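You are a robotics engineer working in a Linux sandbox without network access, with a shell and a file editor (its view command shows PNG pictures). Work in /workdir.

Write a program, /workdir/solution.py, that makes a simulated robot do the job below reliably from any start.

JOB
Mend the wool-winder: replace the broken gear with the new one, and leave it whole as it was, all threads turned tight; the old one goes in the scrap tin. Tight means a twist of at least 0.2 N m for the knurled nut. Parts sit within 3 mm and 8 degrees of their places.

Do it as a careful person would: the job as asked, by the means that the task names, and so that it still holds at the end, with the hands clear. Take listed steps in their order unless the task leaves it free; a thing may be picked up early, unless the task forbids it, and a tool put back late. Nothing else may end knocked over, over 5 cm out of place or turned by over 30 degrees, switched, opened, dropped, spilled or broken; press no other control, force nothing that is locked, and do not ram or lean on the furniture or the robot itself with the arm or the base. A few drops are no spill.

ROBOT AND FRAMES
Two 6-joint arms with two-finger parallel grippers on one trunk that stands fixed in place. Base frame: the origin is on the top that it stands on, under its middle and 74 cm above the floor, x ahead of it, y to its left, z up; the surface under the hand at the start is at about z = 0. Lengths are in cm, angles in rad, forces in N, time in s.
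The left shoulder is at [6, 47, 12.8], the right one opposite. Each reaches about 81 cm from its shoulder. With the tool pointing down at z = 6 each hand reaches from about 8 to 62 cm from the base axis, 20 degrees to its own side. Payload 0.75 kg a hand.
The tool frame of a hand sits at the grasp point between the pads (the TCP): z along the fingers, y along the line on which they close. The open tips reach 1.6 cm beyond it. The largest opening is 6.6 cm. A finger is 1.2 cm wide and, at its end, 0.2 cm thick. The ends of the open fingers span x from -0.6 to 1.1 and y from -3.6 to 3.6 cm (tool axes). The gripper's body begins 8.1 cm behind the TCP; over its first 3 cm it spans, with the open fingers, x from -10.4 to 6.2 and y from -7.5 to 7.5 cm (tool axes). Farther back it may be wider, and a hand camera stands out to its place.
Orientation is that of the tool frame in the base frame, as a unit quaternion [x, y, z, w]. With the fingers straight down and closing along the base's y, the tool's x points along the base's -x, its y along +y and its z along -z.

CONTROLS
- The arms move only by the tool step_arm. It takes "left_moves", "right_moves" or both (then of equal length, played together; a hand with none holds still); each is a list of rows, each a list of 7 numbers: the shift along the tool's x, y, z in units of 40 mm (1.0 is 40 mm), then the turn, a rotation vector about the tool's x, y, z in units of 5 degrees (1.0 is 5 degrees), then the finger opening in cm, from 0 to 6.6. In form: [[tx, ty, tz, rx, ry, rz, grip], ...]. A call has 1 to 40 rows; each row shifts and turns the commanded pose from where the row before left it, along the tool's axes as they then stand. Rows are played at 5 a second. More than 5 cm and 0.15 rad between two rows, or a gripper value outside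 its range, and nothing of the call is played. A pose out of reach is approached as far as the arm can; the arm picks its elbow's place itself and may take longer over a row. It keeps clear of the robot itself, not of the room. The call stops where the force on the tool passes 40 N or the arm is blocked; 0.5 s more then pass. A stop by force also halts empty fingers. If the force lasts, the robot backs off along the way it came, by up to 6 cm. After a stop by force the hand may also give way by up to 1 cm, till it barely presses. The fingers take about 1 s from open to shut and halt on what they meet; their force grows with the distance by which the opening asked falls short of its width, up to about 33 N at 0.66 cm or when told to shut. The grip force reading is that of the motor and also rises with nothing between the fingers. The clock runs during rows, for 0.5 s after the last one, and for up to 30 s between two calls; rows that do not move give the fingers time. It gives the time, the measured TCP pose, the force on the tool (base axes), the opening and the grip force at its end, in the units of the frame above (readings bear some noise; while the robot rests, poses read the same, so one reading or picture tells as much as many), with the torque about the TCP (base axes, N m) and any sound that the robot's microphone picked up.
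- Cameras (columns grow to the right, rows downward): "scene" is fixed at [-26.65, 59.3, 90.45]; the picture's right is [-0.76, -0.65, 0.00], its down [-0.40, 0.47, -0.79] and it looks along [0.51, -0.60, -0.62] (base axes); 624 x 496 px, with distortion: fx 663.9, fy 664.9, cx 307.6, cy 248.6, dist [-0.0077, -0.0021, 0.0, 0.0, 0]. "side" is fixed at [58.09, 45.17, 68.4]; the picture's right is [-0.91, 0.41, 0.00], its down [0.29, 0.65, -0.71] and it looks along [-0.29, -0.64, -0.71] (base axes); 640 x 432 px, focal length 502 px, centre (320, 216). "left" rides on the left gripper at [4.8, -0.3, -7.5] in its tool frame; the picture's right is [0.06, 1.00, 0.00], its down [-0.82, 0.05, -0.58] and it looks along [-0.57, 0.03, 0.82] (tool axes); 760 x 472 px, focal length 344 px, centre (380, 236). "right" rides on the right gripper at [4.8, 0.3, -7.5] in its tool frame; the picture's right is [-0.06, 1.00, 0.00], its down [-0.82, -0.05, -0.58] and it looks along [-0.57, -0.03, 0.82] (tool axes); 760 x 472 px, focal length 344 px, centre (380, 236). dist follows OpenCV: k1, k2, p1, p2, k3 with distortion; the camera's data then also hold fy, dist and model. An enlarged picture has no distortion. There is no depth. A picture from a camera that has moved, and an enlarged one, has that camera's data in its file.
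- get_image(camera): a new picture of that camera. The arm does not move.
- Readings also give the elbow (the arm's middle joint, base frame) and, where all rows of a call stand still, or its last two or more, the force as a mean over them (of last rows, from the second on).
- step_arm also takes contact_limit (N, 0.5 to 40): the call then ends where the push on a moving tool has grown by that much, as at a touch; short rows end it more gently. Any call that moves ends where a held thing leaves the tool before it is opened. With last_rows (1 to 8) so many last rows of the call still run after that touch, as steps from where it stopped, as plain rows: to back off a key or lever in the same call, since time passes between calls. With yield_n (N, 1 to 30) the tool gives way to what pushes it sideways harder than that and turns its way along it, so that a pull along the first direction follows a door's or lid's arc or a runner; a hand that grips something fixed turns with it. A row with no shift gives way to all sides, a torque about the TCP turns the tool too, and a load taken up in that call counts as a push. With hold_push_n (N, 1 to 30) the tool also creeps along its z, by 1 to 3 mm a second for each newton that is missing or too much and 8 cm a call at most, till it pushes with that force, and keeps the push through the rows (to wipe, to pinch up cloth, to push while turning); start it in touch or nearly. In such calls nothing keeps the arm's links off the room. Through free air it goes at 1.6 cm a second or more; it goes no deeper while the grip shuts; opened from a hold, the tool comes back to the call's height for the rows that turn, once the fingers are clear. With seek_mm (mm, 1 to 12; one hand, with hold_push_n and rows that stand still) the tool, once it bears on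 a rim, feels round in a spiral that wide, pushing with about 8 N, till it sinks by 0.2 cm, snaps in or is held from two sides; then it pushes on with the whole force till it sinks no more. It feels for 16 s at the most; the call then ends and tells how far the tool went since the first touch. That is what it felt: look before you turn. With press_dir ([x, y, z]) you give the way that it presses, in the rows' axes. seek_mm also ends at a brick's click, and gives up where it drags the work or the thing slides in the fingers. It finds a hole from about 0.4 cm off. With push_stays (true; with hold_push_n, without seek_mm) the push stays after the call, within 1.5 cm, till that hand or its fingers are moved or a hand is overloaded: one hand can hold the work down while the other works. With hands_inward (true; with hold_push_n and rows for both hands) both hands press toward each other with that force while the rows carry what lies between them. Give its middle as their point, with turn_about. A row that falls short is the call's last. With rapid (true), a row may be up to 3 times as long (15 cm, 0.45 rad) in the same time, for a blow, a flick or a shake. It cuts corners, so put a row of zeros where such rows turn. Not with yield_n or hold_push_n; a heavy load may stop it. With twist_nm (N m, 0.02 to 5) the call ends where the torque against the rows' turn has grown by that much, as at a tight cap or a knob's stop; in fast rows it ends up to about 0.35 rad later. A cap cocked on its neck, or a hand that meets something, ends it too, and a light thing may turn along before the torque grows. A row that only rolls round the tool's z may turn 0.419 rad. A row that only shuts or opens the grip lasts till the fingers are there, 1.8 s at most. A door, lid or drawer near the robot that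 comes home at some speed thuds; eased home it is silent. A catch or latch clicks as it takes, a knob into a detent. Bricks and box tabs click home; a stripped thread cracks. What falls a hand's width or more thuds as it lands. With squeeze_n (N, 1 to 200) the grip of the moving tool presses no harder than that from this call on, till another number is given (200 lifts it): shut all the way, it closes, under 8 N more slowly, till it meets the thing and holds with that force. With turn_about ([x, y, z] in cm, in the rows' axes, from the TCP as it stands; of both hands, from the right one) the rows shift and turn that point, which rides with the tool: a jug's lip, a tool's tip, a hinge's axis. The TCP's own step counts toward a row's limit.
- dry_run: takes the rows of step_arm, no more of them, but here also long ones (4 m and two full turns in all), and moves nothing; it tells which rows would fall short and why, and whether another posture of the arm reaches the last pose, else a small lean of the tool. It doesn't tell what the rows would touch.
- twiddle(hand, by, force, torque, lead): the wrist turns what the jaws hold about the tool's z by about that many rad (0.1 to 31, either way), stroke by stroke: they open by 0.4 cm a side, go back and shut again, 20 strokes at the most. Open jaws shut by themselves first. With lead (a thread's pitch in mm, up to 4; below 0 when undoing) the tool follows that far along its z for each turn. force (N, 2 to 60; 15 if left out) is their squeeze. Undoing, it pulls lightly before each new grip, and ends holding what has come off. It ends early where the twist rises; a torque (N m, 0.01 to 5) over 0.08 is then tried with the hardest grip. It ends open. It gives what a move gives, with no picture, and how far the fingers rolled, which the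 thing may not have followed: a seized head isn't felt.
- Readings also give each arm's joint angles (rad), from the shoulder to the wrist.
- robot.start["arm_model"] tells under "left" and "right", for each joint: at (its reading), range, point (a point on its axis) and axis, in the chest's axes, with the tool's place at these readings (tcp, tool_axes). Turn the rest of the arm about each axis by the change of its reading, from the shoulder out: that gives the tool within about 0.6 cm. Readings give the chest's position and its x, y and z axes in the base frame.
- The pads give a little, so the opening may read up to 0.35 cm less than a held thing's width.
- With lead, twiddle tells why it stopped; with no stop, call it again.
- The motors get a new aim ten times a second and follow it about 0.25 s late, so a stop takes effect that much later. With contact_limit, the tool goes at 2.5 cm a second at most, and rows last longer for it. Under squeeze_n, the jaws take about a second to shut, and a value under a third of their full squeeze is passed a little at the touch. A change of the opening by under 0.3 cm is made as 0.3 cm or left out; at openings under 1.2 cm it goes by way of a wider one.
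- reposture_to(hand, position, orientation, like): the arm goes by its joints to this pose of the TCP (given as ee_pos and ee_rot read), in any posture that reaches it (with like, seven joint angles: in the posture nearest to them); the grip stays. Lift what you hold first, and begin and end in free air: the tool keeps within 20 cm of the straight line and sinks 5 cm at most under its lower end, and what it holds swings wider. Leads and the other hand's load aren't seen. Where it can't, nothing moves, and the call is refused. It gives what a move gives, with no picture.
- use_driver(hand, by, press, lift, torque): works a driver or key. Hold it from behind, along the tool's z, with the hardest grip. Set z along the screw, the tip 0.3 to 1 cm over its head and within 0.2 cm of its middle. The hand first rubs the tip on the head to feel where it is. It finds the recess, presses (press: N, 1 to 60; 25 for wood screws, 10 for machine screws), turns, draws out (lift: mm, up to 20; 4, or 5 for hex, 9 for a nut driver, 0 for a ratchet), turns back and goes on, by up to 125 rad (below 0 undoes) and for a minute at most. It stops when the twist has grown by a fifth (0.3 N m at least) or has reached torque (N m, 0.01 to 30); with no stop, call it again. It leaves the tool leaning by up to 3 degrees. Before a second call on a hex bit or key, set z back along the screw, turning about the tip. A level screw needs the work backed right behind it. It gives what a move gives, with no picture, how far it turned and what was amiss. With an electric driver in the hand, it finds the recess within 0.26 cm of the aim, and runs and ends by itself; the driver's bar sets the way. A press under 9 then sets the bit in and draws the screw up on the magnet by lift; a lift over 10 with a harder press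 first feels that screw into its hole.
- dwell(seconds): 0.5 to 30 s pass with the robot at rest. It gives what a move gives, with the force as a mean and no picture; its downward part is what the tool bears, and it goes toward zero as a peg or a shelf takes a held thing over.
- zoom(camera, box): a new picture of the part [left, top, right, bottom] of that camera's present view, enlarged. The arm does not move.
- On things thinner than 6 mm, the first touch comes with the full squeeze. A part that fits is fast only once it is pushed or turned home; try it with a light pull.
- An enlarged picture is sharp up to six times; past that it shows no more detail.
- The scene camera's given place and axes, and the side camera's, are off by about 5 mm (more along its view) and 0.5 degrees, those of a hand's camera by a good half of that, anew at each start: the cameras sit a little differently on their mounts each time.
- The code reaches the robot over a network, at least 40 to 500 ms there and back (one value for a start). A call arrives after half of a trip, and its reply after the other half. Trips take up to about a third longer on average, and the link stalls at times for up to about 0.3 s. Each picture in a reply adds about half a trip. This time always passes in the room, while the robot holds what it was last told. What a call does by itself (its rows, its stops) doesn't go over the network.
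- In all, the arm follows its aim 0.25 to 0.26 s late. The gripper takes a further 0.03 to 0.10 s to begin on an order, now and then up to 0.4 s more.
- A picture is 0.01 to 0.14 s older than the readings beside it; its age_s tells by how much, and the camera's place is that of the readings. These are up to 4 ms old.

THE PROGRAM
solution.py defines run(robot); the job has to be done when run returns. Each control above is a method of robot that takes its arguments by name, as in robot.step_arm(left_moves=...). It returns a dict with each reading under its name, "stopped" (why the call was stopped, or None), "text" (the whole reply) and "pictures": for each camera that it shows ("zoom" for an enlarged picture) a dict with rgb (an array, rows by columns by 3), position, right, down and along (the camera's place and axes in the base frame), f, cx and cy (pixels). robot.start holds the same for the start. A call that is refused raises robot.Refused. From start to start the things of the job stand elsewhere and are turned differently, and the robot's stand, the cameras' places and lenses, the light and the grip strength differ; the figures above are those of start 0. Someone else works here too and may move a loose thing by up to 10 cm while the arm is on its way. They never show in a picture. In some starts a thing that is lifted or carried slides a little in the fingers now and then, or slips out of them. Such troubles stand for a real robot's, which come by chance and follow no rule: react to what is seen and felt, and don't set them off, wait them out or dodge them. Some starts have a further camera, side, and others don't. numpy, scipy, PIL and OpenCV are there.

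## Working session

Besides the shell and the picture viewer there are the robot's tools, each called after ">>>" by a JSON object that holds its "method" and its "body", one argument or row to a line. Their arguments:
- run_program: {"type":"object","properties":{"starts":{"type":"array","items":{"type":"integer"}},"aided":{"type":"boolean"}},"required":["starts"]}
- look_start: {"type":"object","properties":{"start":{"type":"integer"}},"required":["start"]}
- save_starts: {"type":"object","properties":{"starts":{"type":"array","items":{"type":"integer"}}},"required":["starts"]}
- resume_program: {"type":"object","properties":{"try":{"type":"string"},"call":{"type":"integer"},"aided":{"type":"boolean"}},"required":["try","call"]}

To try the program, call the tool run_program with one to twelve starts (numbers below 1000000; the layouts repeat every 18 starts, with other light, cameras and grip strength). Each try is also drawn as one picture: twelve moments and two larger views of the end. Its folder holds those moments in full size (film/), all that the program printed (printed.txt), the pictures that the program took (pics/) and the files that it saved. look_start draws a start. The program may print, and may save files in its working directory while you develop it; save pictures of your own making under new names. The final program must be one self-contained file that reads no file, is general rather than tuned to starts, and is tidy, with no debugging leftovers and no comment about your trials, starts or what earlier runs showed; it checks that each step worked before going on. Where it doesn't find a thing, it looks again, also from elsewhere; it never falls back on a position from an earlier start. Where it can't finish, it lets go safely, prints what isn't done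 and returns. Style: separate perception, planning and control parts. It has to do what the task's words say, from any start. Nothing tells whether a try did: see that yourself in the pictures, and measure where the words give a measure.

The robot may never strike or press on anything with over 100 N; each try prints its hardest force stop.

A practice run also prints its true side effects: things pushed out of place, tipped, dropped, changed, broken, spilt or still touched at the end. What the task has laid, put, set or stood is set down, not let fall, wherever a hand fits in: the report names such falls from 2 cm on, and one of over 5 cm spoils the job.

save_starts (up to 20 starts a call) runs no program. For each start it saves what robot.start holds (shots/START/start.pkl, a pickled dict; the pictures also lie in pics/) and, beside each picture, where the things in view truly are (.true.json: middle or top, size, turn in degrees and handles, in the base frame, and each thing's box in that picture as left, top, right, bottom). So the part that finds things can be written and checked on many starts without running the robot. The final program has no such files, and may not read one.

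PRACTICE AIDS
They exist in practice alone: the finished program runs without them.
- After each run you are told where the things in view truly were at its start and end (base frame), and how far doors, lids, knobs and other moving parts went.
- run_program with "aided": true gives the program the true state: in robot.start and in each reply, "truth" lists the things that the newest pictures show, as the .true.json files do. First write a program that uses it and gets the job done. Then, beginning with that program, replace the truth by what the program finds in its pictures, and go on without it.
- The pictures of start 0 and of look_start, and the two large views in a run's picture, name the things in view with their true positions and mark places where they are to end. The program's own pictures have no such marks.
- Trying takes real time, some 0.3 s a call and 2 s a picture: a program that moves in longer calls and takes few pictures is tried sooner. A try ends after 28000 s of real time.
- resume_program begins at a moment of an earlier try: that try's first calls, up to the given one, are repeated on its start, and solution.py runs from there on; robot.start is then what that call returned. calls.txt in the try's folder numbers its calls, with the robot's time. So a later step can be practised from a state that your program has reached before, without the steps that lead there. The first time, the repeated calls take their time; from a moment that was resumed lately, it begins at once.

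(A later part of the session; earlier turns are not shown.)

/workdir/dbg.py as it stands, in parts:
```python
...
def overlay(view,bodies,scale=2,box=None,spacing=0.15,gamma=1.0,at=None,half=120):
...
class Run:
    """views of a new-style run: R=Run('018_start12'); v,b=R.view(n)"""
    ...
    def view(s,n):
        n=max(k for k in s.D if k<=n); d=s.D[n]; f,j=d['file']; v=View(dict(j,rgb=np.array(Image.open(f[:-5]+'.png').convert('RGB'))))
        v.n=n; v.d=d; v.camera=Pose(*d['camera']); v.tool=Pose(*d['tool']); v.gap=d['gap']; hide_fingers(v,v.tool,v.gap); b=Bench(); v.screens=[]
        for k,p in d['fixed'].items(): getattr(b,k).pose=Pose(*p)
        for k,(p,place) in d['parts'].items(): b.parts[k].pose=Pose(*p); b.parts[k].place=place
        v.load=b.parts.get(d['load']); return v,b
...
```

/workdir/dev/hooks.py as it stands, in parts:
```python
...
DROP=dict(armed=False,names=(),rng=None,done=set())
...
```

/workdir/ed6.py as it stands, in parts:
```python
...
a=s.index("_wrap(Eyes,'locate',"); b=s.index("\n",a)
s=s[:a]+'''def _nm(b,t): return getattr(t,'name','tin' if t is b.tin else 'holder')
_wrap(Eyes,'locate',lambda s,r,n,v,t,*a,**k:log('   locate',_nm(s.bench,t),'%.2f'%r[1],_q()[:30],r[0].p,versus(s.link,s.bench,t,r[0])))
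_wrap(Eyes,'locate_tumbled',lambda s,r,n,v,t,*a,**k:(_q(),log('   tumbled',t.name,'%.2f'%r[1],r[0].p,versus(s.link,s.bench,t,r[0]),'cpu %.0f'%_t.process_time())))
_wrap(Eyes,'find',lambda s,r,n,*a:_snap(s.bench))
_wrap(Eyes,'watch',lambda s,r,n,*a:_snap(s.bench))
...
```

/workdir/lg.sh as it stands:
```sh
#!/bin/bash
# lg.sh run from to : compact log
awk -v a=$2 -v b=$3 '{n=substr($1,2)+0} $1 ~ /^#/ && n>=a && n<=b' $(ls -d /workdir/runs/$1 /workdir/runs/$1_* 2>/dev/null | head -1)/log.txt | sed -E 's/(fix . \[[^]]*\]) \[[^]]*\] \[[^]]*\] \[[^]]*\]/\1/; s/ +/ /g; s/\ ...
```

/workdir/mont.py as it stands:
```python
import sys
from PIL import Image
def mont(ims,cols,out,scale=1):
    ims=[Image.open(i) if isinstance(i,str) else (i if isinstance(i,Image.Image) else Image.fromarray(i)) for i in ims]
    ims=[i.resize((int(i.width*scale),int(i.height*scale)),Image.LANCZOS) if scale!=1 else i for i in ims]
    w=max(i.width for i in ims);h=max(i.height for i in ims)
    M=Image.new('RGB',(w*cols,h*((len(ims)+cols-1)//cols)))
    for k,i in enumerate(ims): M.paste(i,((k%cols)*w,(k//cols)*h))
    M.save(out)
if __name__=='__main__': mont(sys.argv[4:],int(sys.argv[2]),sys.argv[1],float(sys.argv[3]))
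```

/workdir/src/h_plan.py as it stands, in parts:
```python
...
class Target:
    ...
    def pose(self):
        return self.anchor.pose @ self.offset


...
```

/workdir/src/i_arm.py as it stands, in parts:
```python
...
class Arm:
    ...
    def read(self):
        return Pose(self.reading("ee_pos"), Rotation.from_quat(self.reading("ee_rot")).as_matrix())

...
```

>>> {"method": "run_program", "body": {
  "starts": [1,2,3,4,5,6,7,8,9,10,11,14],
  "aided": true
}}

```text
start 1: the program ran to its end; ended at 4132 s after 3124 calls; force stops 0; side effects: none; picture: runs/030_start1/film.png
truly, at the start (base frame, cm): winder base middle [29.1, -19.7, 3.5], turned -89.0 degrees; large gear middle [29.0, -12.6, 5.3], turned -89.0 degrees; small gear middle [29.1, -22.9, 5.3], turned -89.0 degrees; new gear middle [35.0, -40.2, 1.5], turned 16.0 degrees; bridge plate middle [29.1, -19.8, 4.6], turned -89.0 degrees; yarn guide middle [29.2, -32.0, 7.3], turned -89.0 degrees; winding cone middle [29.1, -22.9, 11.2], turned -89.0 degrees; knurled nut middle [28.9, -7.7, 5.6], turned -89.0 degrees; knurled nut middle [29.2, -27.8, 5.6], turned -89.0 degrees; push-on crank middle [29.0, -10.6, 8.5], turned -89.0 degrees; push-on turntable middle [29.1, -22.9, 8.7], turned -89.0 degrees; broken gear middle [29.2, -18.6, 3.3], turned -78.0 degrees; scrap tin top [42.9, 6.5, 1.3], turned -86.0 degrees; small t-shirt middle [31.1, 33.9, 3.2], its own corners (two of the hem, then the upper outer ends) [[23.2, 33.5, 0.1], [30.4, 34.3, 0.1], [36.0, 24.1, 0.1], [25.6, 41.6, 0.1]], the middle of its top edge [39.5, 31.7, 0.5], 20% lying open; folded t-shirt middle [59.9, 40.5, 3.7], turned -89.0 degrees; folded t-shirt middle [59.8, 39.6, 1.6], turned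 -91.0 degrees
truly, at the end (base frame, cm): winder base middle [29.0, -19.8, 3.5], turned -89.0 degrees; large gear middle [28.9, -12.7, 5.3], turned -90.0 degrees; small gear middle [29.0, -23.0, 5.3], turned -91.0 degrees; new gear middle [29.0, -18.8, 3.3], turned 126.0 degrees; bridge plate middle [29.0, -20.0, 4.6], turned -89.0 degrees; yarn guide middle [46.3, -35.8, 5.6], turned -176.0 degrees; winding cone middle [42.9, -31.7, 4.4], turned 12.0 degrees; knurled nut middle [28.8, -7.8, 6.2], turned -17.0 degrees; knurled nut middle [41.8, -42.7, 1.6], turned -108.0 degrees; push-on crank middle [40.7, -17.5, 2.7], turned 1.0 degrees; push-on turntable middle [25.7, -41.4, 2.9], turned -84.0 degrees; broken gear middle [42.9, 6.6, 1.9], turned -131.0 degrees; scrap tin top [43.0, 6.5, 1.3], turned -86.0 degrees; small t-shirt middle [31.1, 33.9, 3.2], its own corners (two of the hem, then the upper outer ends) [[23.2, 33.5, 0.1], [30.4, 34.3, 0.1], [36.0, 24.1, 0.1], [25.6, 41.6, 0.1]], the middle of its top edge [39.5, 31.7, 0.5], 20% lying open; winder board middle [44.0, -16.0, 1.7], turned -86.0 degrees; winder leaflet middle [59.8, -14.9, 14.2], turned -86.0 degrees
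calls 3124 cone:1 guide:0 turntable:1 crank:1 crank's nut:0 guide's nut:FAIL bridge:1 broken gear:0 new gear:1 bridge:1 crank's nut:0 guide's nut:FAIL

start 2: the program ran to its end; ended at 2110 s after 1299 calls; force stops 0; side effects: winder cone is still touched; picture: runs/030_start2/film.png
truly, at the start (base frame, cm): winder base middle [30.3, 1.9, 3.5], turned -99.0 degrees; large gear middle [31.4, 8.9, 5.3], turned -99.0 degrees; small gear middle [29.8, -1.2, 5.3], turned -99.0 degrees; new gear middle [40.0, -30.9, 1.5], turned -116.0 degrees; bridge plate middle [30.3, 1.8, 4.6], turned -99.0 degrees; yarn guide middle [28.3, -10.3, 7.3], turned -99.0 degrees; winding cone middle [29.8, -1.2, 11.2], turned -99.0 degrees; knurled nut middle [32.2, 13.7, 5.6], turned -99.0 degrees; knurled nut middle [29.0, -6.1, 5.6], turned -99.0 degrees; push-on crank middle [31.7, 10.9, 8.5], turned -99.0 degrees; push-on turntable middle [29.8, -1.2, 8.7], turned -99.0 degrees; broken gear middle [30.5, 2.9, 3.3], turned -88.0 degrees; scrap tin top [47.3, 12.5, 1.3], turned -90.0 degrees; winder board middle [46.8, -10.0, 1.7], turned -90.0 degrees; scrap tin middle [47.3, 12.5, 2.3], turned -90.0 degrees; winder leaflet middle [62.7, -10.0, 14.2], turned -90.0 degrees
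truly, at the end (base frame, cm): winder base middle [30.0, 1.7, 3.5], turned -100.0 degrees; large gear middle [31.1, 8.7, 5.3], turned -99.0 degrees; small gear middle [29.4, -1.4, 5.3], turned -100.0 degrees; new gear middle [30.2, 2.7, 3.3], turned -65.0 degrees; bridge plate middle [29.9, 1.6, 4.6], turned -99.0 degrees; yarn guide middle [28.2, -10.8, 7.4], turned 97.0 degrees; winding cone middle [28.6, -11.0, 8.6], turned -98.0 degrees; knurled nut middle [31.9, 13.5, 5.6], turned -27.0 degrees; knurled nut middle [28.6, -6.3, 5.6], turned -137.0 degrees; push-on crank middle [31.5, 10.6, 8.5], turned -100.0 degrees; push-on turntable middle [29.4, -1.4, 8.7], turned 96.0 degrees; broken gear middle [47.6, 12.3, 1.9], turned -23.0 degrees; scrap tin top [47.3, 12.5, 1.3], turned -90.0 degrees; winder board middle [46.8, -10.0, 1.7], turned -90.0 degrees; small t-shirt middle [31.1, 43.9, 3.2], its own corners (two of the hem, then the upper outer ends) [[23.2, 43.5, 0.1], [30.4, 44.3, 0.1], [36.0, 34.1, 0.1], [25.6, 51.6, 0.1]], the middle of its top edge [39.5, 41.7, 0.5], 20% lying open; scrap tin middle [47.3, 12.5, 2.3], turned -90.0 degrees
calls 1299 cone:0 guide:1 turntable:0 crank:1 crank's nut:0 guide's nut:0 bridge:0 broken gear:0 new gear:0 bridge:1 crank's nut:0 guide's nut:0 crank's nut:0 guide's nut:0 guide:0 crank:1 turntable:1 cone:FAIL

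start 3: the program ran to its end; ended at 2453 s after 1975 calls; force stops 1, the hardest at 40 N; side effects: winder plate is still touched; picture: runs/030_start3/film.png
truly, at the start (base frame, cm): winder base middle [26.2, 18.7, 3.5], turned -85.0 degrees; large gear middle [25.6, 25.7, 5.3], turned -85.0 degrees; small gear middle [26.4, 15.5, 5.3], turned -85.0 degrees; new gear middle [31.6, -12.0, 1.5], turned -142.0 degrees; bridge plate middle [26.2, 18.6, 4.6], turned -85.0 degrees; yarn guide middle [27.2, 6.4, 7.3], turned -85.0 degrees; winding cone middle [26.4, 15.5, 11.2], turned -85.0 degrees; knurled nut middle [25.2, 30.6, 5.6], turned -85.0 degrees; knurled nut middle [26.9, 10.6, 5.6], turned -85.0 degrees; push-on crank middle [25.4, 27.7, 8.5], turned -85.0 degrees; push-on turntable middle [26.4, 15.5, 8.7], turned -85.0 degrees; broken gear middle [26.2, 19.7, 3.3], turned -74.0 degrees; scrap tin top [41.3, 23.3, 1.3], turned -89.0 degrees; salon towel middle [29.1, -52.4, 3.1], its own corners [[24.0, -41.5, 0.3], [31.6, -53.4, 0.3], [25.6, -62.9, 0.3], [33.1, -44.4, 1.2]], 18% lying open; scrap tin middle [41.3, 23.3, 2.3], turned -89.0 degrees; small t-shirt middle [31.1, 53.9, 3.2], its own corners (two of the hem, then the upper outer ends) [[23.2, 53.5, 0.1], [30.4, 54.3, 0.1], [36.0, 44.1, 0.1], [25.6, 61.6, 0.1]], the middle of its top edge [39.5, 51.7, 0.5], 20% lying open
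truly, at the end (base frame, cm): winder base middle [24.7, 18.3, 4.3], turned -90.0 degrees; large gear middle [24.8, 25.4, 5.7], turned -90.0 degrees; small gear middle [24.7, 15.2, 6.6], turned -98.0 degrees; new gear middle [24.8, 19.3, 4.1], turned -144.0 degrees; bridge plate middle [24.8, 18.1, 5.4], turned -90.0 degrees; yarn guide middle [24.7, 6.2, 8.8], turned -75.0 degrees; winding cone middle [35.8, 15.2, 4.4], turned -52.0 degrees; knurled nut middle [24.8, 30.4, 5.8], turned -151.0 degrees; knurled nut middle [24.7, 10.3, 6.9], turned -147.0 degrees; push-on crank middle [24.9, 27.6, 8.9], turned -91.0 degrees; push-on turntable middle [24.7, 15.3, 10.0], turned 141.0 degrees; broken gear middle [41.6, 23.2, 1.9], turned -89.0 degrees; scrap tin top [41.4, 23.2, 1.3], turned -90.0 degrees; scrap tin middle [41.4, 23.2, 2.3], turned -90.0 degrees; salon towel middle [29.1, -52.4, 3.1], its own corners [[24.0, -41.5, 0.3], [31.6, -53.4, 0.3], [25.6, -62.9, 0.3], [33.1, -44.4, 1.2]], 18% lying open; winder board middle [41.1, 0.7, 1.7], turned -89.0 degrees
calls 1975 cone:0 guide:0 turntable:4 crank:1 crank's nut:1 guide's nut:FAIL bridge:0 broken gear:1 new gear:1 bridge:0 crank's nut:1 guide's nut:0 crank's nut:0 guide's nut:0 guide:0 crank:0 turntable:FAIL

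start 4: the program ran to its end; ended at 2356 s after 1924 calls; force stops 0; side effects: none; picture: runs/030_start4/film.png
truly, at the start (base frame, cm): winder base middle [29.0, -11.8, 3.5], turned -99.0 degrees; large gear middle [30.1, -4.8, 5.3], turned -99.0 degrees; small gear middle [28.5, -15.0, 5.3], turned -99.0 degrees; new gear middle [28.7, -30.8, 1.5], turned -91.0 degrees; bridge plate middle [29.0, -11.9, 4.6], turned -99.0 degrees; yarn guide middle [27.2, -24.0, 7.3], turned -99.0 degrees; winding cone middle [28.5, -15.0, 11.2], turned -99.0 degrees; knurled nut middle [30.8, 0.0, 5.6], turned -99.0 degrees; knurled nut middle [27.8, -19.8, 5.6], turned -99.0 degrees; push-on crank middle [30.4, -2.8, 8.5], turned -99.0 degrees; push-on turntable middle [28.5, -15.0, 8.7], turned -99.0 degrees; broken gear middle [29.3, -10.8, 3.3], turned -87.0 degrees; scrap tin top [47.0, 13.9, 1.3], turned -91.0 degrees; scrap tin middle [47.0, 13.9, 2.3], turned -91.0 degrees; winder board middle [46.1, -8.6, 1.7], turned -91.0 degrees; winder leaflet middle [62.0, -8.9, 14.2], turned -91.0 degrees
truly, at the end (base frame, cm): winder base middle [29.0, -11.8, 3.5], turned -98.0 degrees; large gear middle [30.0, -4.8, 5.3], turned -104.0 degrees; small gear middle [28.5, -15.0, 5.3], turned -106.0 degrees; new gear middle [29.1, -10.8, 3.3], turned -58.0 degrees; bridge plate middle [29.0, -11.9, 4.6], turned -98.0 degrees; yarn guide middle [46.9, -28.6, 5.6], turned -152.0 degrees; winding cone middle [40.3, -22.8, 4.4], turned 16.0 degrees; knurled nut middle [28.0, 9.4, 1.6], turned -118.0 degrees; knurled nut middle [31.4, -14.1, 3.8], turned 86.0 degrees; push-on crank middle [36.0, 9.1, 2.7], turned 103.0 degrees; push-on turntable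 middle [38.0, -30.4, 2.9], turned 44.0 degrees; broken gear middle [46.7, 14.2, 1.9], turned -46.0 degrees; scrap tin top [47.1, 13.8, 1.3], turned -91.0 degrees; scrap tin middle [47.1, 13.8, 2.3], turned -91.0 degrees; winder board middle [46.2, -8.6, 1.7], turned -91.0 degrees; salon towel middle [29.1, -62.4, 3.1], its own corners [[23.9, -51.5, 0.3], [31.6, -63.4, 0.3], [25.6, -72.9, 0.3], [33.1, -54.4, 1.2]], 18% lying open
calls 1924 cone:1 guide:0 turntable:0 crank:0 crank's nut:2 guide's nut:FAIL bridge:1 broken gear:0 new gear:0 bridge:0 crank's nut:FAIL

start 5: the program ran to its end; ended at 3195 s after 3086 calls; force stops 0; side effects: none; picture: runs/030_start5/film.png
truly, at the start (base frame, cm): winder base middle [34.0, -12.8, 3.5], turned -74.0 degrees; large gear middle [32.0, -6.0, 5.3], turned -74.0 degrees; small gear middle [34.9, -15.9, 5.3], turned -74.0 degrees; new gear middle [19.9, -17.4, 1.3], turned 121.0 degrees; bridge plate middle [34.1, -12.9, 4.6], turned -74.0 degrees; yarn guide middle [37.5, -24.6, 7.3], turned -74.0 degrees; winding cone middle [34.9, -15.9, 11.2], turned -74.0 degrees; knurled nut middle [30.6, -1.3, 5.6], turned -74.0 degrees; knurled nut middle [36.3, -20.6, 5.6], turned -74.0 degrees; push-on crank middle [31.5, -4.1, 8.5], turned -74.0 degrees; push-on turntable middle [34.9, -15.9, 8.7], turned -74.0 degrees; broken gear middle [33.8, -11.8, 3.3], turned -62.0 degrees; scrap tin top [47.3, 12.5, 1.3], turned -90.0 degrees; scrap tin middle [47.3, 12.5, 2.3], turned -90.0 degrees; winder board middle [46.8, -10.0, 1.7], turned -90.0 degrees; salon towel middle [29.1, -62.4, 3.1], its own corners [[24.0, -51.5, 0.3], [31.6, -63.4, 0.3], [25.6, -72.9, 0.3], [33.1, -54.4, 1.2]], 18%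 lying open
truly, at the end (base frame, cm): winder base middle [34.0, -13.0, 3.5], turned -74.0 degrees; large gear middle [32.1, -6.2, 5.3], turned -74.0 degrees; small gear middle [34.9, -16.0, 5.3], turned -74.0 degrees; new gear middle [33.8, -11.9, 3.3], turned 140.0 degrees; bridge plate middle [34.1, -13.1, 4.6], turned -74.0 degrees; yarn guide middle [47.8, -30.1, 5.6], turned -150.0 degrees; winding cone middle [27.0, -24.1, 4.4], turned -134.0 degrees; knurled nut middle [31.4, 18.1, 1.6], turned -126.0 degrees; knurled nut middle [48.0, -24.2, 1.6], turned 13.0 degrees; push-on crank middle [36.7, 9.7, 2.7], turned 104.0 degrees; push-on turntable middle [29.5, -32.5, 2.9], turned -22.0 degrees; broken gear middle [47.3, 12.4, 1.9], turned -68.0 degrees; scrap tin top [47.4, 12.4, 1.3], turned -90.0 degrees; scrap tin middle [47.4, 12.4, 2.3], turned -90.0 degrees; small t-shirt middle [31.1, 43.9, 3.2], its own corners (two of the hem, then the upper outer ends) [[23.2, 43.5, 0.1], [30.4, 44.3, 0.1], [36.0, 34.1, 0.1], [25.6, 51.6, 0.1]], the middle of its top edge [39.5, 41.7, 0.5], 20% lying open; salon towel middle [29.1, -62.4, 3.1], its own corners [[24.0, -51.5, 0.3], [31.6, -63.4, 0.3], [25.6, -72.9, 0.3], [33.1, -54.4, 1.2]], 18% lying open
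calls 3086 cone:0 guide:0 turntable:1 crank:0 crank's nut:FAIL guide's nut:1 bridge:0 broken gear:0 new gear:0 bridge:1 crank's nut:FAIL

start 6: the program ran to its end; ended at 888 s after 651 calls; force stops 0; side effects: none; picture: runs/030_start6/film.png
truly, at the start (base frame, cm): winder base middle [29.8, -4.1, 3.5], turned -96.0 degrees; large gear middle [30.6, 3.0, 5.3], turned -96.0 degrees; small gear middle [29.4, -7.2, 5.3], turned -96.0 degrees; new gear middle [31.5, -29.9, 1.5], turned -39.0 degrees; bridge plate middle [29.8, -4.2, 4.6], turned -96.0 degrees; yarn guide middle [28.4, -16.3, 7.3], turned -96.0 degrees; winding cone middle [29.4, -7.2, 11.2], turned -96.0 degrees; knurled nut middle [31.1, 7.9, 5.6], turned -96.0 degrees; knurled nut middle [28.9, -12.1, 5.6], turned -96.0 degrees; push-on crank middle [30.8, 5.0, 8.5], turned -96.0 degrees; push-on turntable middle [29.4, -7.2, 8.7], turned -96.0 degrees; broken gear middle [30.0, -3.0, 3.3], turned -85.0 degrees; scrap tin top [47.5, 5.6, 1.3], turned -91.0 degrees; scrap tin middle [47.5, 5.6, 2.3], turned -91.0 degrees; winder board middle [46.5, -16.9, 1.7], turned -91.0 degrees; winder leaflet middle [62.4, -17.2, 14.2], turned -91.0 degrees
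truly, at the end (base frame, cm): winder base middle [29.7, -4.2, 3.5], turned -97.0 degrees; large gear middle [30.5, 2.9, 5.3], turned -99.0 degrees; small gear middle [29.4, -7.4, 5.3], turned -100.0 degrees; new gear middle [29.9, -3.2, 3.3], turned -14.0 degrees; bridge plate middle [29.7, -4.4, 4.6], turned -96.0 degrees; yarn guide middle [47.1, -36.8, 5.6], turned -167.0 degrees; winding cone middle [40.6, -18.8, 4.4], turned 49.0 degrees; knurled nut middle [32.3, 13.3, 1.6], turned 137.0 degrees; knurled nut middle [26.3, -24.1, 1.6], turned -119.0 degrees; push-on crank middle [31.9, 17.6, 2.7], turned -171.0 degrees; push-on turntable middle [41.2, -30.4, 2.9], turned 44.0 degrees; broken gear middle [46.7, 6.6, 1.9], turned -22.0 degrees; scrap tin top [47.4, 5.8, 1.3], turned -91.0 degrees; scrap tin middle [47.4, 5.8, 2.3], turned -91.0 degrees; small t-shirt middle [31.1, 33.9, 3.2], its own corners (two of the hem, then the upper outer ends) [[23.2, 33.5, 0.1], [30.4, 34.3, 0.1], [36.0, 24.1, 0.1], [25.6, 41.6, 0.1]], the middle of its top edge [39.5, 31.7, 0.5], 20% lying open; winder board middle [46.5, -16.9, 1.7], turned -91.0 degrees
calls 651 cone:1 guide:0 turntable:0 crank:0 crank's nut:0 guide's nut:0 bridge:0 broken gear:0 new gear:0 bridge:1 crank's nut:FAIL

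start 7: the program ran to its end; ended at 3462 s after 2242 calls; force stops 0; side effects: none; picture: runs/030_start7/film.png
truly, at the start (base frame, cm): winder base middle [30.5, -12.4, 3.5], turned -94.0 degrees; large gear middle [31.0, -5.3, 5.3], turned -94.0 degrees; small gear middle [30.2, -15.5, 5.3], turned -94.0 degrees; new gear middle [42.4, -16.2, 1.5], turned -3.0 degrees; bridge plate middle [30.5, -12.5, 4.6], turned -94.0 degrees; yarn guide middle [29.5, -24.6, 7.3], turned -94.0 degrees; winding cone middle [30.2, -15.5, 11.2], turned -94.0 degrees; knurled nut middle [31.4, -0.4, 5.6], turned -94.0 degrees; knurled nut middle [29.8, -20.4, 5.6], turned -94.0 degrees; push-on crank middle [31.2, -3.3, 8.5], turned -94.0 degrees; push-on turntable middle [30.2, -15.5, 8.7], turned -94.0 degrees; broken gear middle [30.6, -11.3, 3.3], turned -83.0 degrees; scrap tin top [47.1, 10.1, 1.3], turned -91.0 degrees; scrap tin middle [47.1, 10.1, 2.3], turned -91.0 degrees; winder board middle [46.4, -12.4, 1.7], turned -91.0 degrees; winder leaflet middle [62.3, -12.6, 14.2], turned -91.0 degrees
truly, at the end (base frame, cm): winder base middle [30.2, -12.3, 3.5], turned -95.0 degrees; large gear middle [30.8, -5.2, 5.3], turned -95.0 degrees; small gear middle [30.0, -15.4, 5.3], turned -95.0 degrees; new gear middle [30.4, -11.2, 3.3], turned 7.0 degrees; bridge plate middle [30.3, -12.3, 4.6], turned -95.0 degrees; yarn guide middle [47.3, -32.4, 5.6], turned -97.0 degrees; winding cone middle [72.4, -57.6, 1.8], turned 0.0 degrees; knurled nut middle [31.2, -0.3, 6.2], turned -25.0 degrees; knurled nut middle [27.3, -34.3, 1.6], turned 17.0 degrees; push-on crank middle [33.7, 8.9, 2.7], turned -96.0 degrees; push-on turntable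 middle [41.4, -26.3, 2.9], turned 45.0 degrees; broken gear middle [47.4, 9.9, 1.9], turned -68.0 degrees; scrap tin top [47.2, 10.1, 1.3], turned -91.0 degrees; small t-shirt middle [31.1, 38.9, 3.2], its own corners (two of the hem, then the upper outer ends) [[23.2, 38.5, 0.1], [30.4, 39.3, 0.1], [36.0, 29.1, 0.1], [25.6, 46.6, 0.1]], the middle of its top edge [39.5, 36.7, 0.5], 20% lying open; winder board middle [46.5, -12.4, 1.7], turned -91.0 degrees; salon towel middle [29.1, -67.4, 3.1], its own corners [[23.9, -56.5, 0.3], [31.6, -68.4, 0.3], [25.6, -77.9, 0.3], [33.1, -59.4, 1.2]], 18% lying open
calls 2242 cone:FAIL guide:2 turntable:0 crank:1 crank's nut:0 guide's nut:4 bridge:0 broken gear:1 new gear:0 bridge:0 crank's nut:0 guide's nut:FAIL

start 8: the program ran to its end; ended at 1974 s after 1216 calls; force stops 0; side effects: none; picture: runs/030_start8/film.png
truly, at the start (base frame, cm): winder base middle [29.7, 0.6, 3.5], turned -94.0 degrees; large gear middle [30.3, 7.7, 5.3], turned -94.0 degrees; small gear middle [29.5, -2.5, 5.3], turned -94.0 degrees; new gear middle [30.2, -23.1, 1.5], turned -163.0 degrees; bridge plate middle [29.7, 0.5, 4.6], turned -94.0 degrees; yarn guide middle [28.8, -11.6, 7.3], turned -94.0 degrees; winding cone middle [29.5, -2.5, 11.2], turned -94.0 degrees; knurled nut middle [30.6, 12.6, 5.6], turned -94.0 degrees; knurled nut middle [29.1, -7.4, 5.6], turned -94.0 degrees; push-on crank middle [30.4, 9.7, 8.5], turned -94.0 degrees; push-on turntable middle [29.5, -2.5, 8.7], turned -94.0 degrees; broken gear middle [29.9, 1.7, 3.3], turned -83.0 degrees; scrap tin top [47.1, 7.8, 1.3], turned -90.0 degrees; winder board middle [46.7, -14.7, 1.7], turned -90.0 degrees; scrap tin middle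 [47.1, 7.8, 2.3], turned -90.0 degrees; small t-shirt middle [31.1, 38.9, 3.2], its own corners (two of the hem, then the upper outer ends) [[23.2, 38.5, 0.1], [30.4, 39.3, 0.1], [36.0, 29.1, 0.1], [25.6, 46.6, 0.1]], the middle of its top edge [39.5, 36.7, 0.5], 20% lying open
truly, at the end (base frame, cm): winder base middle [29.7, 0.7, 3.5], turned -94.0 degrees; large gear middle [30.2, 7.7, 5.3], turned -96.0 degrees; small gear middle [29.5, -2.4, 5.3], turned -95.0 degrees; new gear middle [29.8, 1.7, 3.3], turned -150.0 degrees; bridge plate middle [29.7, 0.6, 4.6], turned -94.0 degrees; yarn guide middle [28.7, -11.6, 7.3], turned -146.0 degrees; winding cone middle [29.5, -2.5, 11.2], turned -47.0 degrees; knurled nut middle [30.6, 12.7, 5.6], turned -44.0 degrees; knurled nut middle [29.1, -7.4, 5.6], turned -48.0 degrees; push-on crank middle [30.4, 9.7, 8.5], turned -94.0 degrees; push-on turntable middle [29.5, -2.4, 8.7], turned 15.0 degrees; broken gear middle [47.3, 7.8, 1.9], turned -23.0 degrees; scrap tin top [47.2, 7.8, 1.3], turned -90.0 degrees; small t-shirt middle [31.1, 38.9, 3.2], its own corners (two of the hem, then the upper outer ends) [[23.2, 38.5, 0.1], [30.4, 39.3, 0.1], [36.0, 29.1, 0.1], [25.6, 46.6, 0.1]], the middle of its top edge [39.5, 36.7, 0.5], 20% lying open; salon towel middle [29.1, -67.4, 3.1], its own corners [[23.9, -56.5, 0.3], [31.6, -68.4, 0.3], [25.6, -77.9, 0.3], [33.1, -59.4, 1.2]], 18% lying open; folded t-shirt middle [59.9, 45.5, 3.7], turned -89.0 degrees
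calls 1216 cone:1 guide:0 turntable:0 crank:1 crank's nut:0 guide's nut:0 bridge:1 broken gear:0 new gear:1 bridge:0 crank's nut:1 guide's nut:0 crank's nut:0 guide's nut:0 guide:2 crank:0 turntable:1 cone:1 finished

start 9: the program ran to its end; ended at 3697 s after 2286 calls; force stops 0; side effects: none; picture: runs/030_start9/film.png
truly, at the start (base frame, cm): winder base middle [29.4, -2.3, 3.5], turned -79.0 degrees; large gear middle [28.1, 4.7, 5.3], turned -79.0 degrees; small gear middle [30.0, -5.4, 5.3], turned -79.0 degrees; new gear middle [26.5, -22.9, 1.5], turned 27.0 degrees; bridge plate middle [29.4, -2.4, 4.6], turned -79.0 degrees; yarn guide middle [31.7, -14.4, 7.3], turned -79.0 degrees; winding cone middle [30.0, -5.4, 11.2], turned -79.0 degrees; knurled nut middle [27.2, 9.5, 5.6], turned -79.0 degrees; knurled nut middle [30.9, -10.3, 5.6], turned -79.0 degrees; push-on crank middle [27.7, 6.6, 8.5], turned -79.0 degrees; push-on turntable middle [30.0, -5.4, 8.7], turned -79.0 degrees; broken gear middle [29.3, -1.2, 3.3], turned -68.0 degrees; scrap tin top [46.3, 15.2, 1.3], turned -93.0 degrees; winder board middle [44.7, -7.2, 1.7], turned -93.0 degrees; scrap tin middle [46.3, 15.2, 2.3], turned -93.0 degrees; winder leaflet middle [60.6, -8.0, 14.2], turned -93.0 degrees
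truly, at the end (base frame, cm): winder base middle [29.6, -2.2, 3.5], turned -79.0 degrees; large gear middle [28.2, 4.7, 5.3], turned -94.0 degrees; small gear middle [30.2, -5.4, 5.3], turned -79.0 degrees; new gear middle [29.4, -1.2, 3.3], turned 112.0 degrees; bridge plate middle [29.6, -2.4, 4.6], turned -79.0 degrees; yarn guide middle [44.9, -27.3, 5.6], turned -152.0 degrees; winding cone middle [63.2, -33.5, 2.7], turned -144.0 degrees; knurled nut middle [40.9, 25.2, 1.6], turned 55.0 degrees; knurled nut middle [38.0, -22.6, 1.6], turned 38.0 degrees; push-on crank middle [35.7, 21.2, 2.7], turned 102.0 degrees; push-on turntable middle [27.4, 19.6, 2.9], turned -48.0 degrees; broken gear middle [46.6, 15.0, 1.9], turned -48.0 degrees; scrap tin top [46.5, 15.1, 1.3], turned -93.0 degrees; scrap tin middle [46.5, 15.1, 2.3], turned -93.0 degrees; small t-shirt middle [31.1, 43.9, 3.2], its own corners (two of the hem, then the upper outer ends) [[23.2, 43.5, 0.1], [30.4, 44.3, 0.1], [36.0, 34.1, 0.1], [25.6, 51.6, 0.1]], the middle of its top edge [39.5, 41.7, 0.5], 20% lying open; salon towel middle [29.1, -62.4, 3.1], its own corners [[23.9, -51.5, 0.3], [31.6, -63.4, 0.3], [25.6, -72.9, 0.3], [33.1, -54.4, 1.2]], 18% lying open
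calls 2286 cone:FAIL guide:0 turntable:0 crank:0 crank's nut:0 guide's nut:1 bridge:0 broken gear:1 new gear:1 bridge:1 crank's nut:FAIL

start 10: the program ran to its end; ended at 2237 s after 1886 calls; force stops 0; side effects: none; picture: runs/030_start10/film.png
truly, at the start (base frame, cm): winder base middle [30.3, -0.5, 3.5], turned -95.0 degrees; large gear middle [30.9, 6.6, 5.3], turned -95.0 degrees; small gear middle [30.0, -3.6, 5.3], turned -95.0 degrees; new gear middle [33.2, -25.3, 1.5], turned 43.0 degrees; bridge plate middle [30.3, -0.6, 4.6], turned -95.0 degrees; yarn guide middle [29.2, -12.7, 7.3], turned -95.0 degrees; winding cone middle [30.0, -3.6, 11.2], turned -95.0 degrees; knurled nut middle [31.4, 11.5, 5.6], turned -95.0 degrees; knurled nut middle [29.6, -8.5, 5.6], turned -95.0 degrees; push-on crank middle [31.1, 8.6, 8.5], turned -95.0 degrees; push-on turntable middle [30.0, -3.6, 8.7], turned -95.0 degrees; broken gear middle [30.5, 0.6, 3.3], turned -84.0 degrees; scrap tin top [47.3, 7.5, 1.3], turned -90.0 degrees; scrap tin middle [47.3, 7.5, 2.3], turned -90.0 degrees; winder board middle [46.8, -15.0, 1.7], turned -90.0 degrees; small t-shirt middle [31.1, 38.9, 3.2], its own corners (two of the hem, then the upper outer ends) [[23.2, 38.5, 0.1], [30.4, 39.3, 0.1], [36.0, 29.1, 0.1], [25.6, 46.6, 0.1]], the middle of its top edge [39.5, 36.7, 0.5], 20% lying open
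truly, at the end (base frame, cm): winder base middle [30.2, -0.7, 3.5], turned -95.0 degrees; large gear middle [30.8, 6.4, 5.3], turned -96.0 degrees; small gear middle [29.9, -3.8, 5.3], turned -97.0 degrees; new gear middle [30.3, 0.4, 3.3], turned 75.0 degrees; bridge plate middle [30.1, -0.8, 4.6], turned -95.0 degrees; yarn guide middle [47.8, -35.0, 5.6], turned -165.0 degrees; winding cone middle [37.2, -18.9, 2.7], turned -22.0 degrees; knurled nut middle [31.3, 11.3, 6.2], turned -163.0 degrees; knurled nut middle [28.1, -25.3, 1.6], turned 58.0 degrees; push-on crank middle [42.2, 17.3, 2.7], turned 180.0 degrees; push-on turntable middle [40.5, -31.8, 2.9], turned 138.0 degrees; broken gear middle [46.6, 7.7, 1.9], turned -23.0 degrees; scrap tin top [47.3, 7.7, 1.3], turned -89.0 degrees; small t-shirt middle [31.1, 38.9, 3.2], its own corners (two of the hem, then the upper outer ends) [[23.2, 38.5, 0.1], [30.4, 39.3, 0.1], [36.0, 29.1, 0.1], [25.6, 46.6, 0.1]], the middle of its top edge [39.5, 36.7, 0.5], 20% lying open; winder board middle [46.8, -15.0, 1.7], turned -90.0 degrees; winder leaflet middle [62.7, -15.0, 14.2], turned -90.0 degrees
calls 1886 cone:1 guide:0 turntable:2 crank:0 crank's nut:1 guide's nut:0 bridge:1 broken gear:0 new gear:0 bridge:1 crank's nut:0 guide's nut:FAIL

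start 11: the program ran to its end; ended at 1944 s after 1592 calls; force stops 0; side effects: none; picture: runs/030_start11/film.png
truly, at the start (base frame, cm): winder base middle [26.2, -6.7, 3.5], turned -88.0 degrees; large gear middle [26.0, 0.4, 5.3], turned -88.0 degrees; small gear middle [26.3, -9.8, 5.3], turned -88.0 degrees; new gear middle [37.4, -11.0, 1.5], turned -167.0 degrees; bridge plate middle [26.2, -6.8, 4.6], turned -88.0 degrees; yarn guide middle [26.5, -18.9, 7.3], turned -88.0 degrees; winding cone middle [26.3, -9.8, 11.2], turned -88.0 degrees; knurled nut middle [25.8, 5.3, 5.6], turned -88.0 degrees; knurled nut middle [26.4, -14.8, 5.6], turned -88.0 degrees; push-on crank middle [25.9, 2.4, 8.5], turned -88.0 degrees; push-on turntable middle [26.3, -9.8, 8.7], turned -88.0 degrees; broken gear middle [26.2, -5.6, 3.3], turned -77.0 degrees; scrap tin top [45.3, 17.7, 1.3], turned -90.0 degrees; scrap tin middle [45.3, 17.7, 2.3], turned -90.0 degrees; winder board middle [44.9, -4.8, 1.7], turned -90.0 degrees; winder leaflet middle [60.8, -4.7, 14.2], turned -90.0 degrees
truly, at the end (base frame, cm): winder base middle [25.8, -6.8, 3.5], turned -89.0 degrees; large gear middle [25.6, 0.3, 5.3], turned -90.0 degrees; small gear middle [25.8, -9.9, 5.3], turned -93.0 degrees; new gear middle [25.8, -5.7, 3.3], turned -121.0 degrees; bridge plate middle [25.7, -6.9, 4.6], turned -89.0 degrees; yarn guide middle [25.9, -19.1, 7.3], turned -86.0 degrees; winding cone middle [38.8, -21.1, 4.4], turned -135.0 degrees; knurled nut middle [25.6, 5.2, 5.6], turned -15.0 degrees; knurled nut middle [25.9, -14.9, 5.6], turned -47.0 degrees; push-on crank middle [25.6, 2.3, 8.5], turned -90.0 degrees; push-on turntable middle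 [35.6, -0.3, 2.9], turned 42.0 degrees; broken gear middle [45.4, 17.7, 1.9], turned -23.0 degrees; scrap tin top [45.3, 17.7, 1.3], turned -90.0 degrees; winder board middle [45.0, -4.8, 1.7], turned -90.0 degrees; small t-shirt middle [31.1, 43.9, 3.2], its own corners (two of the hem, then the upper outer ends) [[23.2, 43.5, 0.1], [30.4, 44.3, 0.1], [36.0, 34.1, 0.1], [25.6, 51.6, 0.1]], the middle of its top edge [39.5, 41.7, 0.5], 20% lying open; winder leaflet middle [60.8, -4.7, 14.2], turned -90.0 degrees
calls 1592 cone:0 guide:0 turntable:0 crank:1 crank's nut:1 guide's nut:0 bridge:1 broken gear:0 new gear:1 bridge:1 crank's nut:2 guide's nut:0 crank's nut:0 guide's nut:0 guide:0 crank:1 turntable:FAIL

start 14: the program ran to its end; ended at 2621 s after 2221 calls; force stops 0; side effects: none; picture: runs/030_start14/film.png
truly, at the start (base frame, cm): winder base middle [31.6, -3.2, 3.5], turned -93.0 degrees; large gear middle [31.9, 3.9, 5.3], turned -93.0 degrees; small gear middle [31.4, -6.4, 5.3], turned -93.0 degrees; new gear middle [24.8, -36.0, 1.5], turned 6.0 degrees; bridge plate middle [31.6, -3.3, 4.6], turned -93.0 degrees; yarn guide middle [31.0, -15.5, 7.3], turned -93.0 degrees; winding cone middle [31.4, -6.4, 11.2], turned -93.0 degrees; knurled nut middle [32.2, 8.8, 5.6], turned -93.0 degrees; knurled nut middle [31.2, -11.3, 5.6], turned -93.0 degrees; push-on crank middle [32.0, 5.9, 8.5], turned -93.0 degrees; push-on turntable middle [31.4, -6.4, 8.7], turned -93.0 degrees; broken gear middle [31.7, -2.1, 3.3], turned -81.0 degrees; scrap tin top [46.6, 7.9, 1.3], turned -91.0 degrees; scrap tin middle [46.6, 7.9, 2.3], turned -91.0 degrees; winder board middle [45.9, -14.6, 1.7], turned -91.0 degrees;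 winder leaflet middle [61.8, -14.7, 14.2], turned -91.0 degrees
truly, at the end (base frame, cm): winder base middle [30.7, -3.7, 3.5], turned -93.0 degrees; large gear middle [31.1, 3.4, 5.3], turned -92.0 degrees; small gear middle [30.5, -6.9, 5.3], turned -87.0 degrees; new gear middle [30.8, -2.6, 3.3], turned 73.0 degrees; bridge plate middle [30.6, -3.9, 4.6], turned -93.0 degrees; yarn guide middle [30.1, -16.0, 7.3], turned -93.0 degrees; winding cone middle [30.5, -6.9, 11.2], turned 147.0 degrees; knurled nut middle [31.4, 8.3, 5.6], turned -137.0 degrees; knurled nut middle [30.3, -11.8, 5.6], turned 41.0 degrees; push-on crank middle [31.2, 5.4, 8.5], turned -93.0 degrees; push-on turntable middle [30.5, -6.9, 8.7], turned 115.0 degrees; broken gear middle [46.4, 7.6, 1.9], turned -46.0 degrees; scrap tin top [46.4, 7.5, 1.3], turned -90.0 degrees; small t-shirt middle [31.1, 38.9, 3.2], its own corners (two of the hem, then the upper outer ends) [[23.2, 38.5, 0.1], [30.4, 39.3, 0.1], [36.0, 29.1, 0.1], [25.6, 46.6, 0.1]], the middle of its top edge [39.5, 36.7, 0.5], 20% lying open; salon towel middle [29.1, -67.4, 3.1], its own corners [[23.9, -56.5, 0.3], [31.6, -68.4, 0.3], [25.6, -77.9, 0.3], [33.1, -59.4, 1.2]], 18% lying open; folded t-shirt middle [59.9, 45.5, 3.7], turned -89.0 degrees
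calls 2221 cone:1 guide:0 turntable:0 crank:1 crank's nut:3 guide's nut:0 bridge:1 broken gear:0 new gear:0 bridge:1 crank's nut:2 guide's nut:2 crank's nut:0 guide's nut:0 guide:0 crank:0 turntable:1 cone:1 finished
```

```bash
cd /workdir
cat > ev.sh <<'E'
#!/bin/bash
./lg.sh $1 ${2:-0} ${3:-99999} ${4:-150} | grep -E "STEP|DROP|FOUND|TROUBLE| take |SLIP |!!" | grep -v "dropped on purpose" | sed -E 's/array//g'
E
chmod +x ev.sh; ./ev.sh 030_start6 500; echo; ./lg.sh 030_start6 615 660 | cut -c1-160
```

```text
#507 STEP ('new gear', 'seat')
#507 take new gear from board right pitch 0 -> seat [29.09 -1.93 2.7 ] 
#550 STEP ('bridge', 'seat')
#550 take bridge from board right pitch 0 -> seat [28.96 -3.08 4.2 ] 
#572 DROP bridge row 6 from [34.23 -29.14 11.63] [([36.8, -39.3, 1.3], ([34.04, 11.12, 1.3 ]), 180)]
#576 FOUND bridge board [36.17 -37.91 0.91] lean 0
#576 take bridge from board right pitch 0 -> seat [28.96 -3.08 4.2 ] 
#615 STEP ("crank's nut", 'seat')
#615 take crank's nut from board left pitch 0 -> seat [30.32 8.94 5.58] 
#635 DROP crank's nut row 10 from [30.33 9.26 7.83] [([32.3, 13.3, 1.6], ([-17.68, 0.55, 1.6 ]), 180), ([26.3, -24.1, 1.6], ([20.16, -1.07, 
#639 FOUND crank's nut astray [31.67 14.12 0.87] lean 23
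#643 FOUND crank's nut astray [31.64 14.14 0.86] lean 21
#647 FOUND crank's nut astray [31.66 14.14 0.84] lean 21
#651 FOUND crank's nut astray [31.65 14.15 0.9 ] lean 21
#651 STEPFAIL

#615 fix r [0.98/620 0.96/362 0.99/259] 
#615 on_seat bridge True [1.00/256] h 0.03 est-true [-0.05 0.02 0.03] true_in_W [0.2 0.02 4.6 ] yaw -0/1 tilt 0/180
#615 == checkpoint ('bridge', 'seat') time 830.9 cpu 65 mem 170
#615 STEP ("crank's nut", 'seat')
#615 take crank's nut from board left pitch 0 -> seat [30.32 8.94 5.58] 
#616 travel r [30. -40. 23.] top 23.0 miss [-0.11 0.11 0.03] t 835.1
#617 travel l [40.06 16.51 5.99] top 23.2 miss [-0.13 0.18 0.86] t 838.7
#618 locate crank's nut 0.88 [0.97/74] [40.12 16.84 0.94] est-true [0.11 0.14 -0.03] true_in_W [-21.05 8.72 1.6 ] yaw 50/91 tilt 0/0
#619 settle 1 [0.1 0.02 0.13] 0.3deg
#620 locate crank's nut 0.84 [0.93/71] [40.11 16.83 0.94] est-true [0.12 0.13 -0.02] true_in_W [-21.05 8.72 1.6 ] yaw 50/91 tilt 0/0
#623 slide l -1.50 True 3 moved [0.11 0.07 -1.67] push 0 F [-3.7 4.3 1.4] gap 4.26
#624 locate crank's nut 0.85 [0.95/72] [40.1 16.84 0.94] est-true [0.11 0.12 -0.03] true_in_W [-21.05 8.72 1.6 ] yaw 50/91 tilt 0/0
#625 grip 0.0 2.48 32.5 [-7.8 6. 2.2]
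#631 slide l 1.70 True 6 moved [-0.11 0.09 1.7 ] push 2 F [-1.3 1.3 -5.1] gap 2.48
#632 load [1.00/52] hold [-0.05 0. 1.62] d [-0.12 0.01 -0.07] gap 2.48
#632 put crank's nut seat
#635 DROP crank's nut row 10 from [30.33 9.26 7.83] [([32.3, 13.3, 1.6], array([-17.68, 0.55, 1.6 ]), 180), ([26.3, -24.1, 1.6], array([20.16, -1.07, 1.6 ]), 0)
#635 TROUBLE in travel dropped on purpose []
#635 RECOVER () {'set_down': False}
#635 == checkpoint recover time 856.7 cpu 66 mem 170
#635 hunt
#636 travel l [29.24 10.94 16.07] top 16.1 miss [-0.07 0.08 -0.81] t 859.2
#637 fix l [0.94/735 0.94/438 0.97/302] 
#637 locate crank's nut 0.64 [0.00/0 0.00/0 0.72/60 0.24/21 [31.47 14.58 1.09] est-true [-0.04 -0.04 0.12] true_in_W [-17.68 0.55 1.6 ] yaw 0/-126 tilt 0/180
#637 tumbled crank's nut 0.91 [31.75 14.67 1.21] est-true [-0.09 0.07 0.22] true_in_W [-17.68 0.55 1.6 ] yaw -84/-126 tilt 17/180 cpu 68
#638 travel l [31.14 15.17 10.83] top 15.4 miss [0.07 -0.06 -0.25] t 863.0
#639 fix l [0.85/285 0.80/194 1.00/90] 
#639 locate crank's nut 0.76 [0.01/3 0.87/54] [31.47 14.59 1.03] est-true [-0.05 -0.04 0.07] true_in_W [-17.68 0.55 1.6 ] yaw -84/-126 tilt 0/180
#639 tumbled crank's nut 0.90 [31.67 14.12 0.87] est-true [0.17 0.11 -0.15] true_in_W [-17.68 0.55 1.6 ] yaw -174/-126 tilt 23/180 cpu 68
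#639 FOUND crank's nut astray [31.67 14.12 0.87] lean 23
#639 RECOVER () {'set_down': False}
#639 == checkpoint recover time 863.0 cpu 71 mem 170
#639 hunt
#640 travel l [30.35 15.94 16.07] top 16.1 miss [0.07 0.24 -0.59] t 867.7
#641 fix l [0.84/341 0.83/340 0.77/218 0.96/119] 
#641 locate crank's nut 0.81 [0.01/2 0.92/57] [31.44 14.58 0.98] est-true [-0.04 -0.07 0.02] true_in_W [-17.68 0.55 1.6 ] yaw -174/-126 tilt 0/180
#641 tumbled crank's nut 0.94 [31.64 14.13 0.88] est-true [0.18 0.08 -0.13] true_in_W [-17.68 0.55 1.6 ] yaw -174/-126 tilt 21/180 cpu 73
#642 travel l [31.18 14.83 10.48] top 15.5 miss [0.12 0.06 1.36] t 871.1
#643 fix l [0.86/290 0.81/201 1.00/90] 
#643 locate crank's nut 0.72 [0.02/4 0.83/52] [31.47 14.57 1.03] est-true [-0.04 -0.04 0.06] true_in_W [-17.68 0.55 1.6 ] yaw -174/-126 tilt 0/180
#643 tumbled crank's nut 0.92 [31.64 14.14 0.86] est-true [0.16 0.09 -0.14] true_in_W [-17.68 0.55 1.6 ] yaw -174/-126 tilt 21/180 cpu 74
#643 FOUND crank's nut astray [31.64 14.14 0.86] lean 21
#643 RECOVER () {'set_down': True}
#643 == checkpoint recover time 871.1 cpu 76 mem 170
#643 hunt
#644 travel l [30.33 15.95 16.07] top 16.1 miss [0.04 0.15 -0.56] t 876.2
#645 fix l [0.85/348 0.79/223 0.98/122] 
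#645 locate crank's nut 0.82 [0.00/1 0.94/58] [31.45 14.57 0.99] est-true [-0.04 -0.06 0.02] true_in_W [-17.68 0.55 1.6 ] yaw -174/-126 tilt 0/180
#645 tumbled crank's nut 0.93 [31.65 14.13 0.86] est-true [0.18 0.09 -0.15] true_in_W [-17.68 0.55 1.6 ] yaw -151/-126 tilt 20/180 cpu 78
#646 travel l [31.19 14.83 10.46] top 15.5 miss [0.09 0.02 1.23] t 879.3
#647 fix l [0.86/291 0.80/199 1.00/91] 
#647 locate crank's nut 0.69 [0.02/5 0.75/47 0.78/58 0.19/1 [31.47 14.57 1.04] est-true [-0.04 -0.04 0.08] true_in_W [-17.68 0.55 1.6 ] yaw -151/-126 tilt 0/180
#647 tumbled crank's nut 0.91 [31.66 14.14 0.84] est-true [0.16 0.1 -0.16] true_in_W [-17.68 0.55 1.6 ] yaw -151/-126 tilt 21/180 cpu 79
#647 FOUND crank's nut astray [31.66 14.14 0.84] lean 21
#647 RECOVER () {'set_down': False}
#647 == checkpoint recover time 879.3 cpu 81 mem 170
#647 hunt
#648 travel l [30.34 15.95 16.07] top 16.1 miss [0.03 0.21 -0.67] t 884.5
#649 fix l [0.84/339 0.84/342 0.77/218 0.98/121] 
#649 locate crank's nut 0.82 [0.01/3 0.94/58] [31.46 14.56 0.99] est-true [-0.03 -0.05 0.02] true_in_W [-17.68 0.55 1.6 ] yaw -151/-126 tilt 0/180
#649 tumbled crank's nut 0.92 [31.64 14.14 0.89] est-true [0.17 0.08 -0.12] true_in_W [-17.68 0.55 1.6 ] yaw -151/-126 tilt 21/180 cpu 83
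#650 travel l [31.18 14.84 10.49] top 15.4 miss [0.11 0.08 1.21] t 887.8
#651 fix l [0.84/287 0.84/286 0.78/195 0.99/91] 
#651 locate crank's nut 0.73 [0.02/4 0.84/53] [31.47 14.57 1.01] est-true [-0.04 -0.03 0.05] true_in_W [-17.68 0.55 1.6 ] yaw -151/-126 tilt 0/180
#651 tumbled crank's nut 0.94 [31.65 14.15 0.9 ] est-true [0.16 0.08 -0.1 ] true_in_W [-17.68 0.55 1.6 ] yaw -151/-126 tilt 21/180 cpu 84
#651 FOUND crank's nut astray [31.65 14.15 0.9 ] lean 21
#651 RECOVER () {'set_down': False}
#651 == checkpoint recover time 887.8 cpu 86 mem 170
#651 STEPFAIL
```

```bash
cd /workdir && nproc; for s in 1 2 3 4 5 6 7 8 9 10 11 14; do echo -n "$s: "; grep checkpoint runs/030_start$s/log.txt | tail -1 | sed 's/.*time/time/'; done; python3 - <<'E'
exec(open('/workdir/dbg.py').read())
R=Run('030_start6'); ims=[]
for n in (620,641,643):
    v,b=R.view(n); p=b.parts["crank's nut"]; ims+=[overlay(v,[],4,at=p.pose.p,half=55),overlay(v,[p],4,at=p.pose.p,half=55)]
mont(ims[::2]+ims[1::2],3,'v/a.png',1)
E
```

```text
2
1: time 4131.7 cpu 721 mem 169
2: time 2110.0 cpu 580 mem 171
3: time 2452.7 cpu 371 mem 169
4: time 2355.2 cpu 392 mem 170
5: time 3194.7 cpu 520 mem 169
6: time 887.8 cpu 86 mem 170
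7: time 3461.4 cpu 945 mem 170
8: time 1968.8 cpu 199 mem 170
9: time 3696.2 cpu 939 mem 173
10: time 2236.4 cpu 420 mem 173
11: time 1944.0 cpu 303 mem 169
14: time 2616.9 cpu 443 mem 170
```

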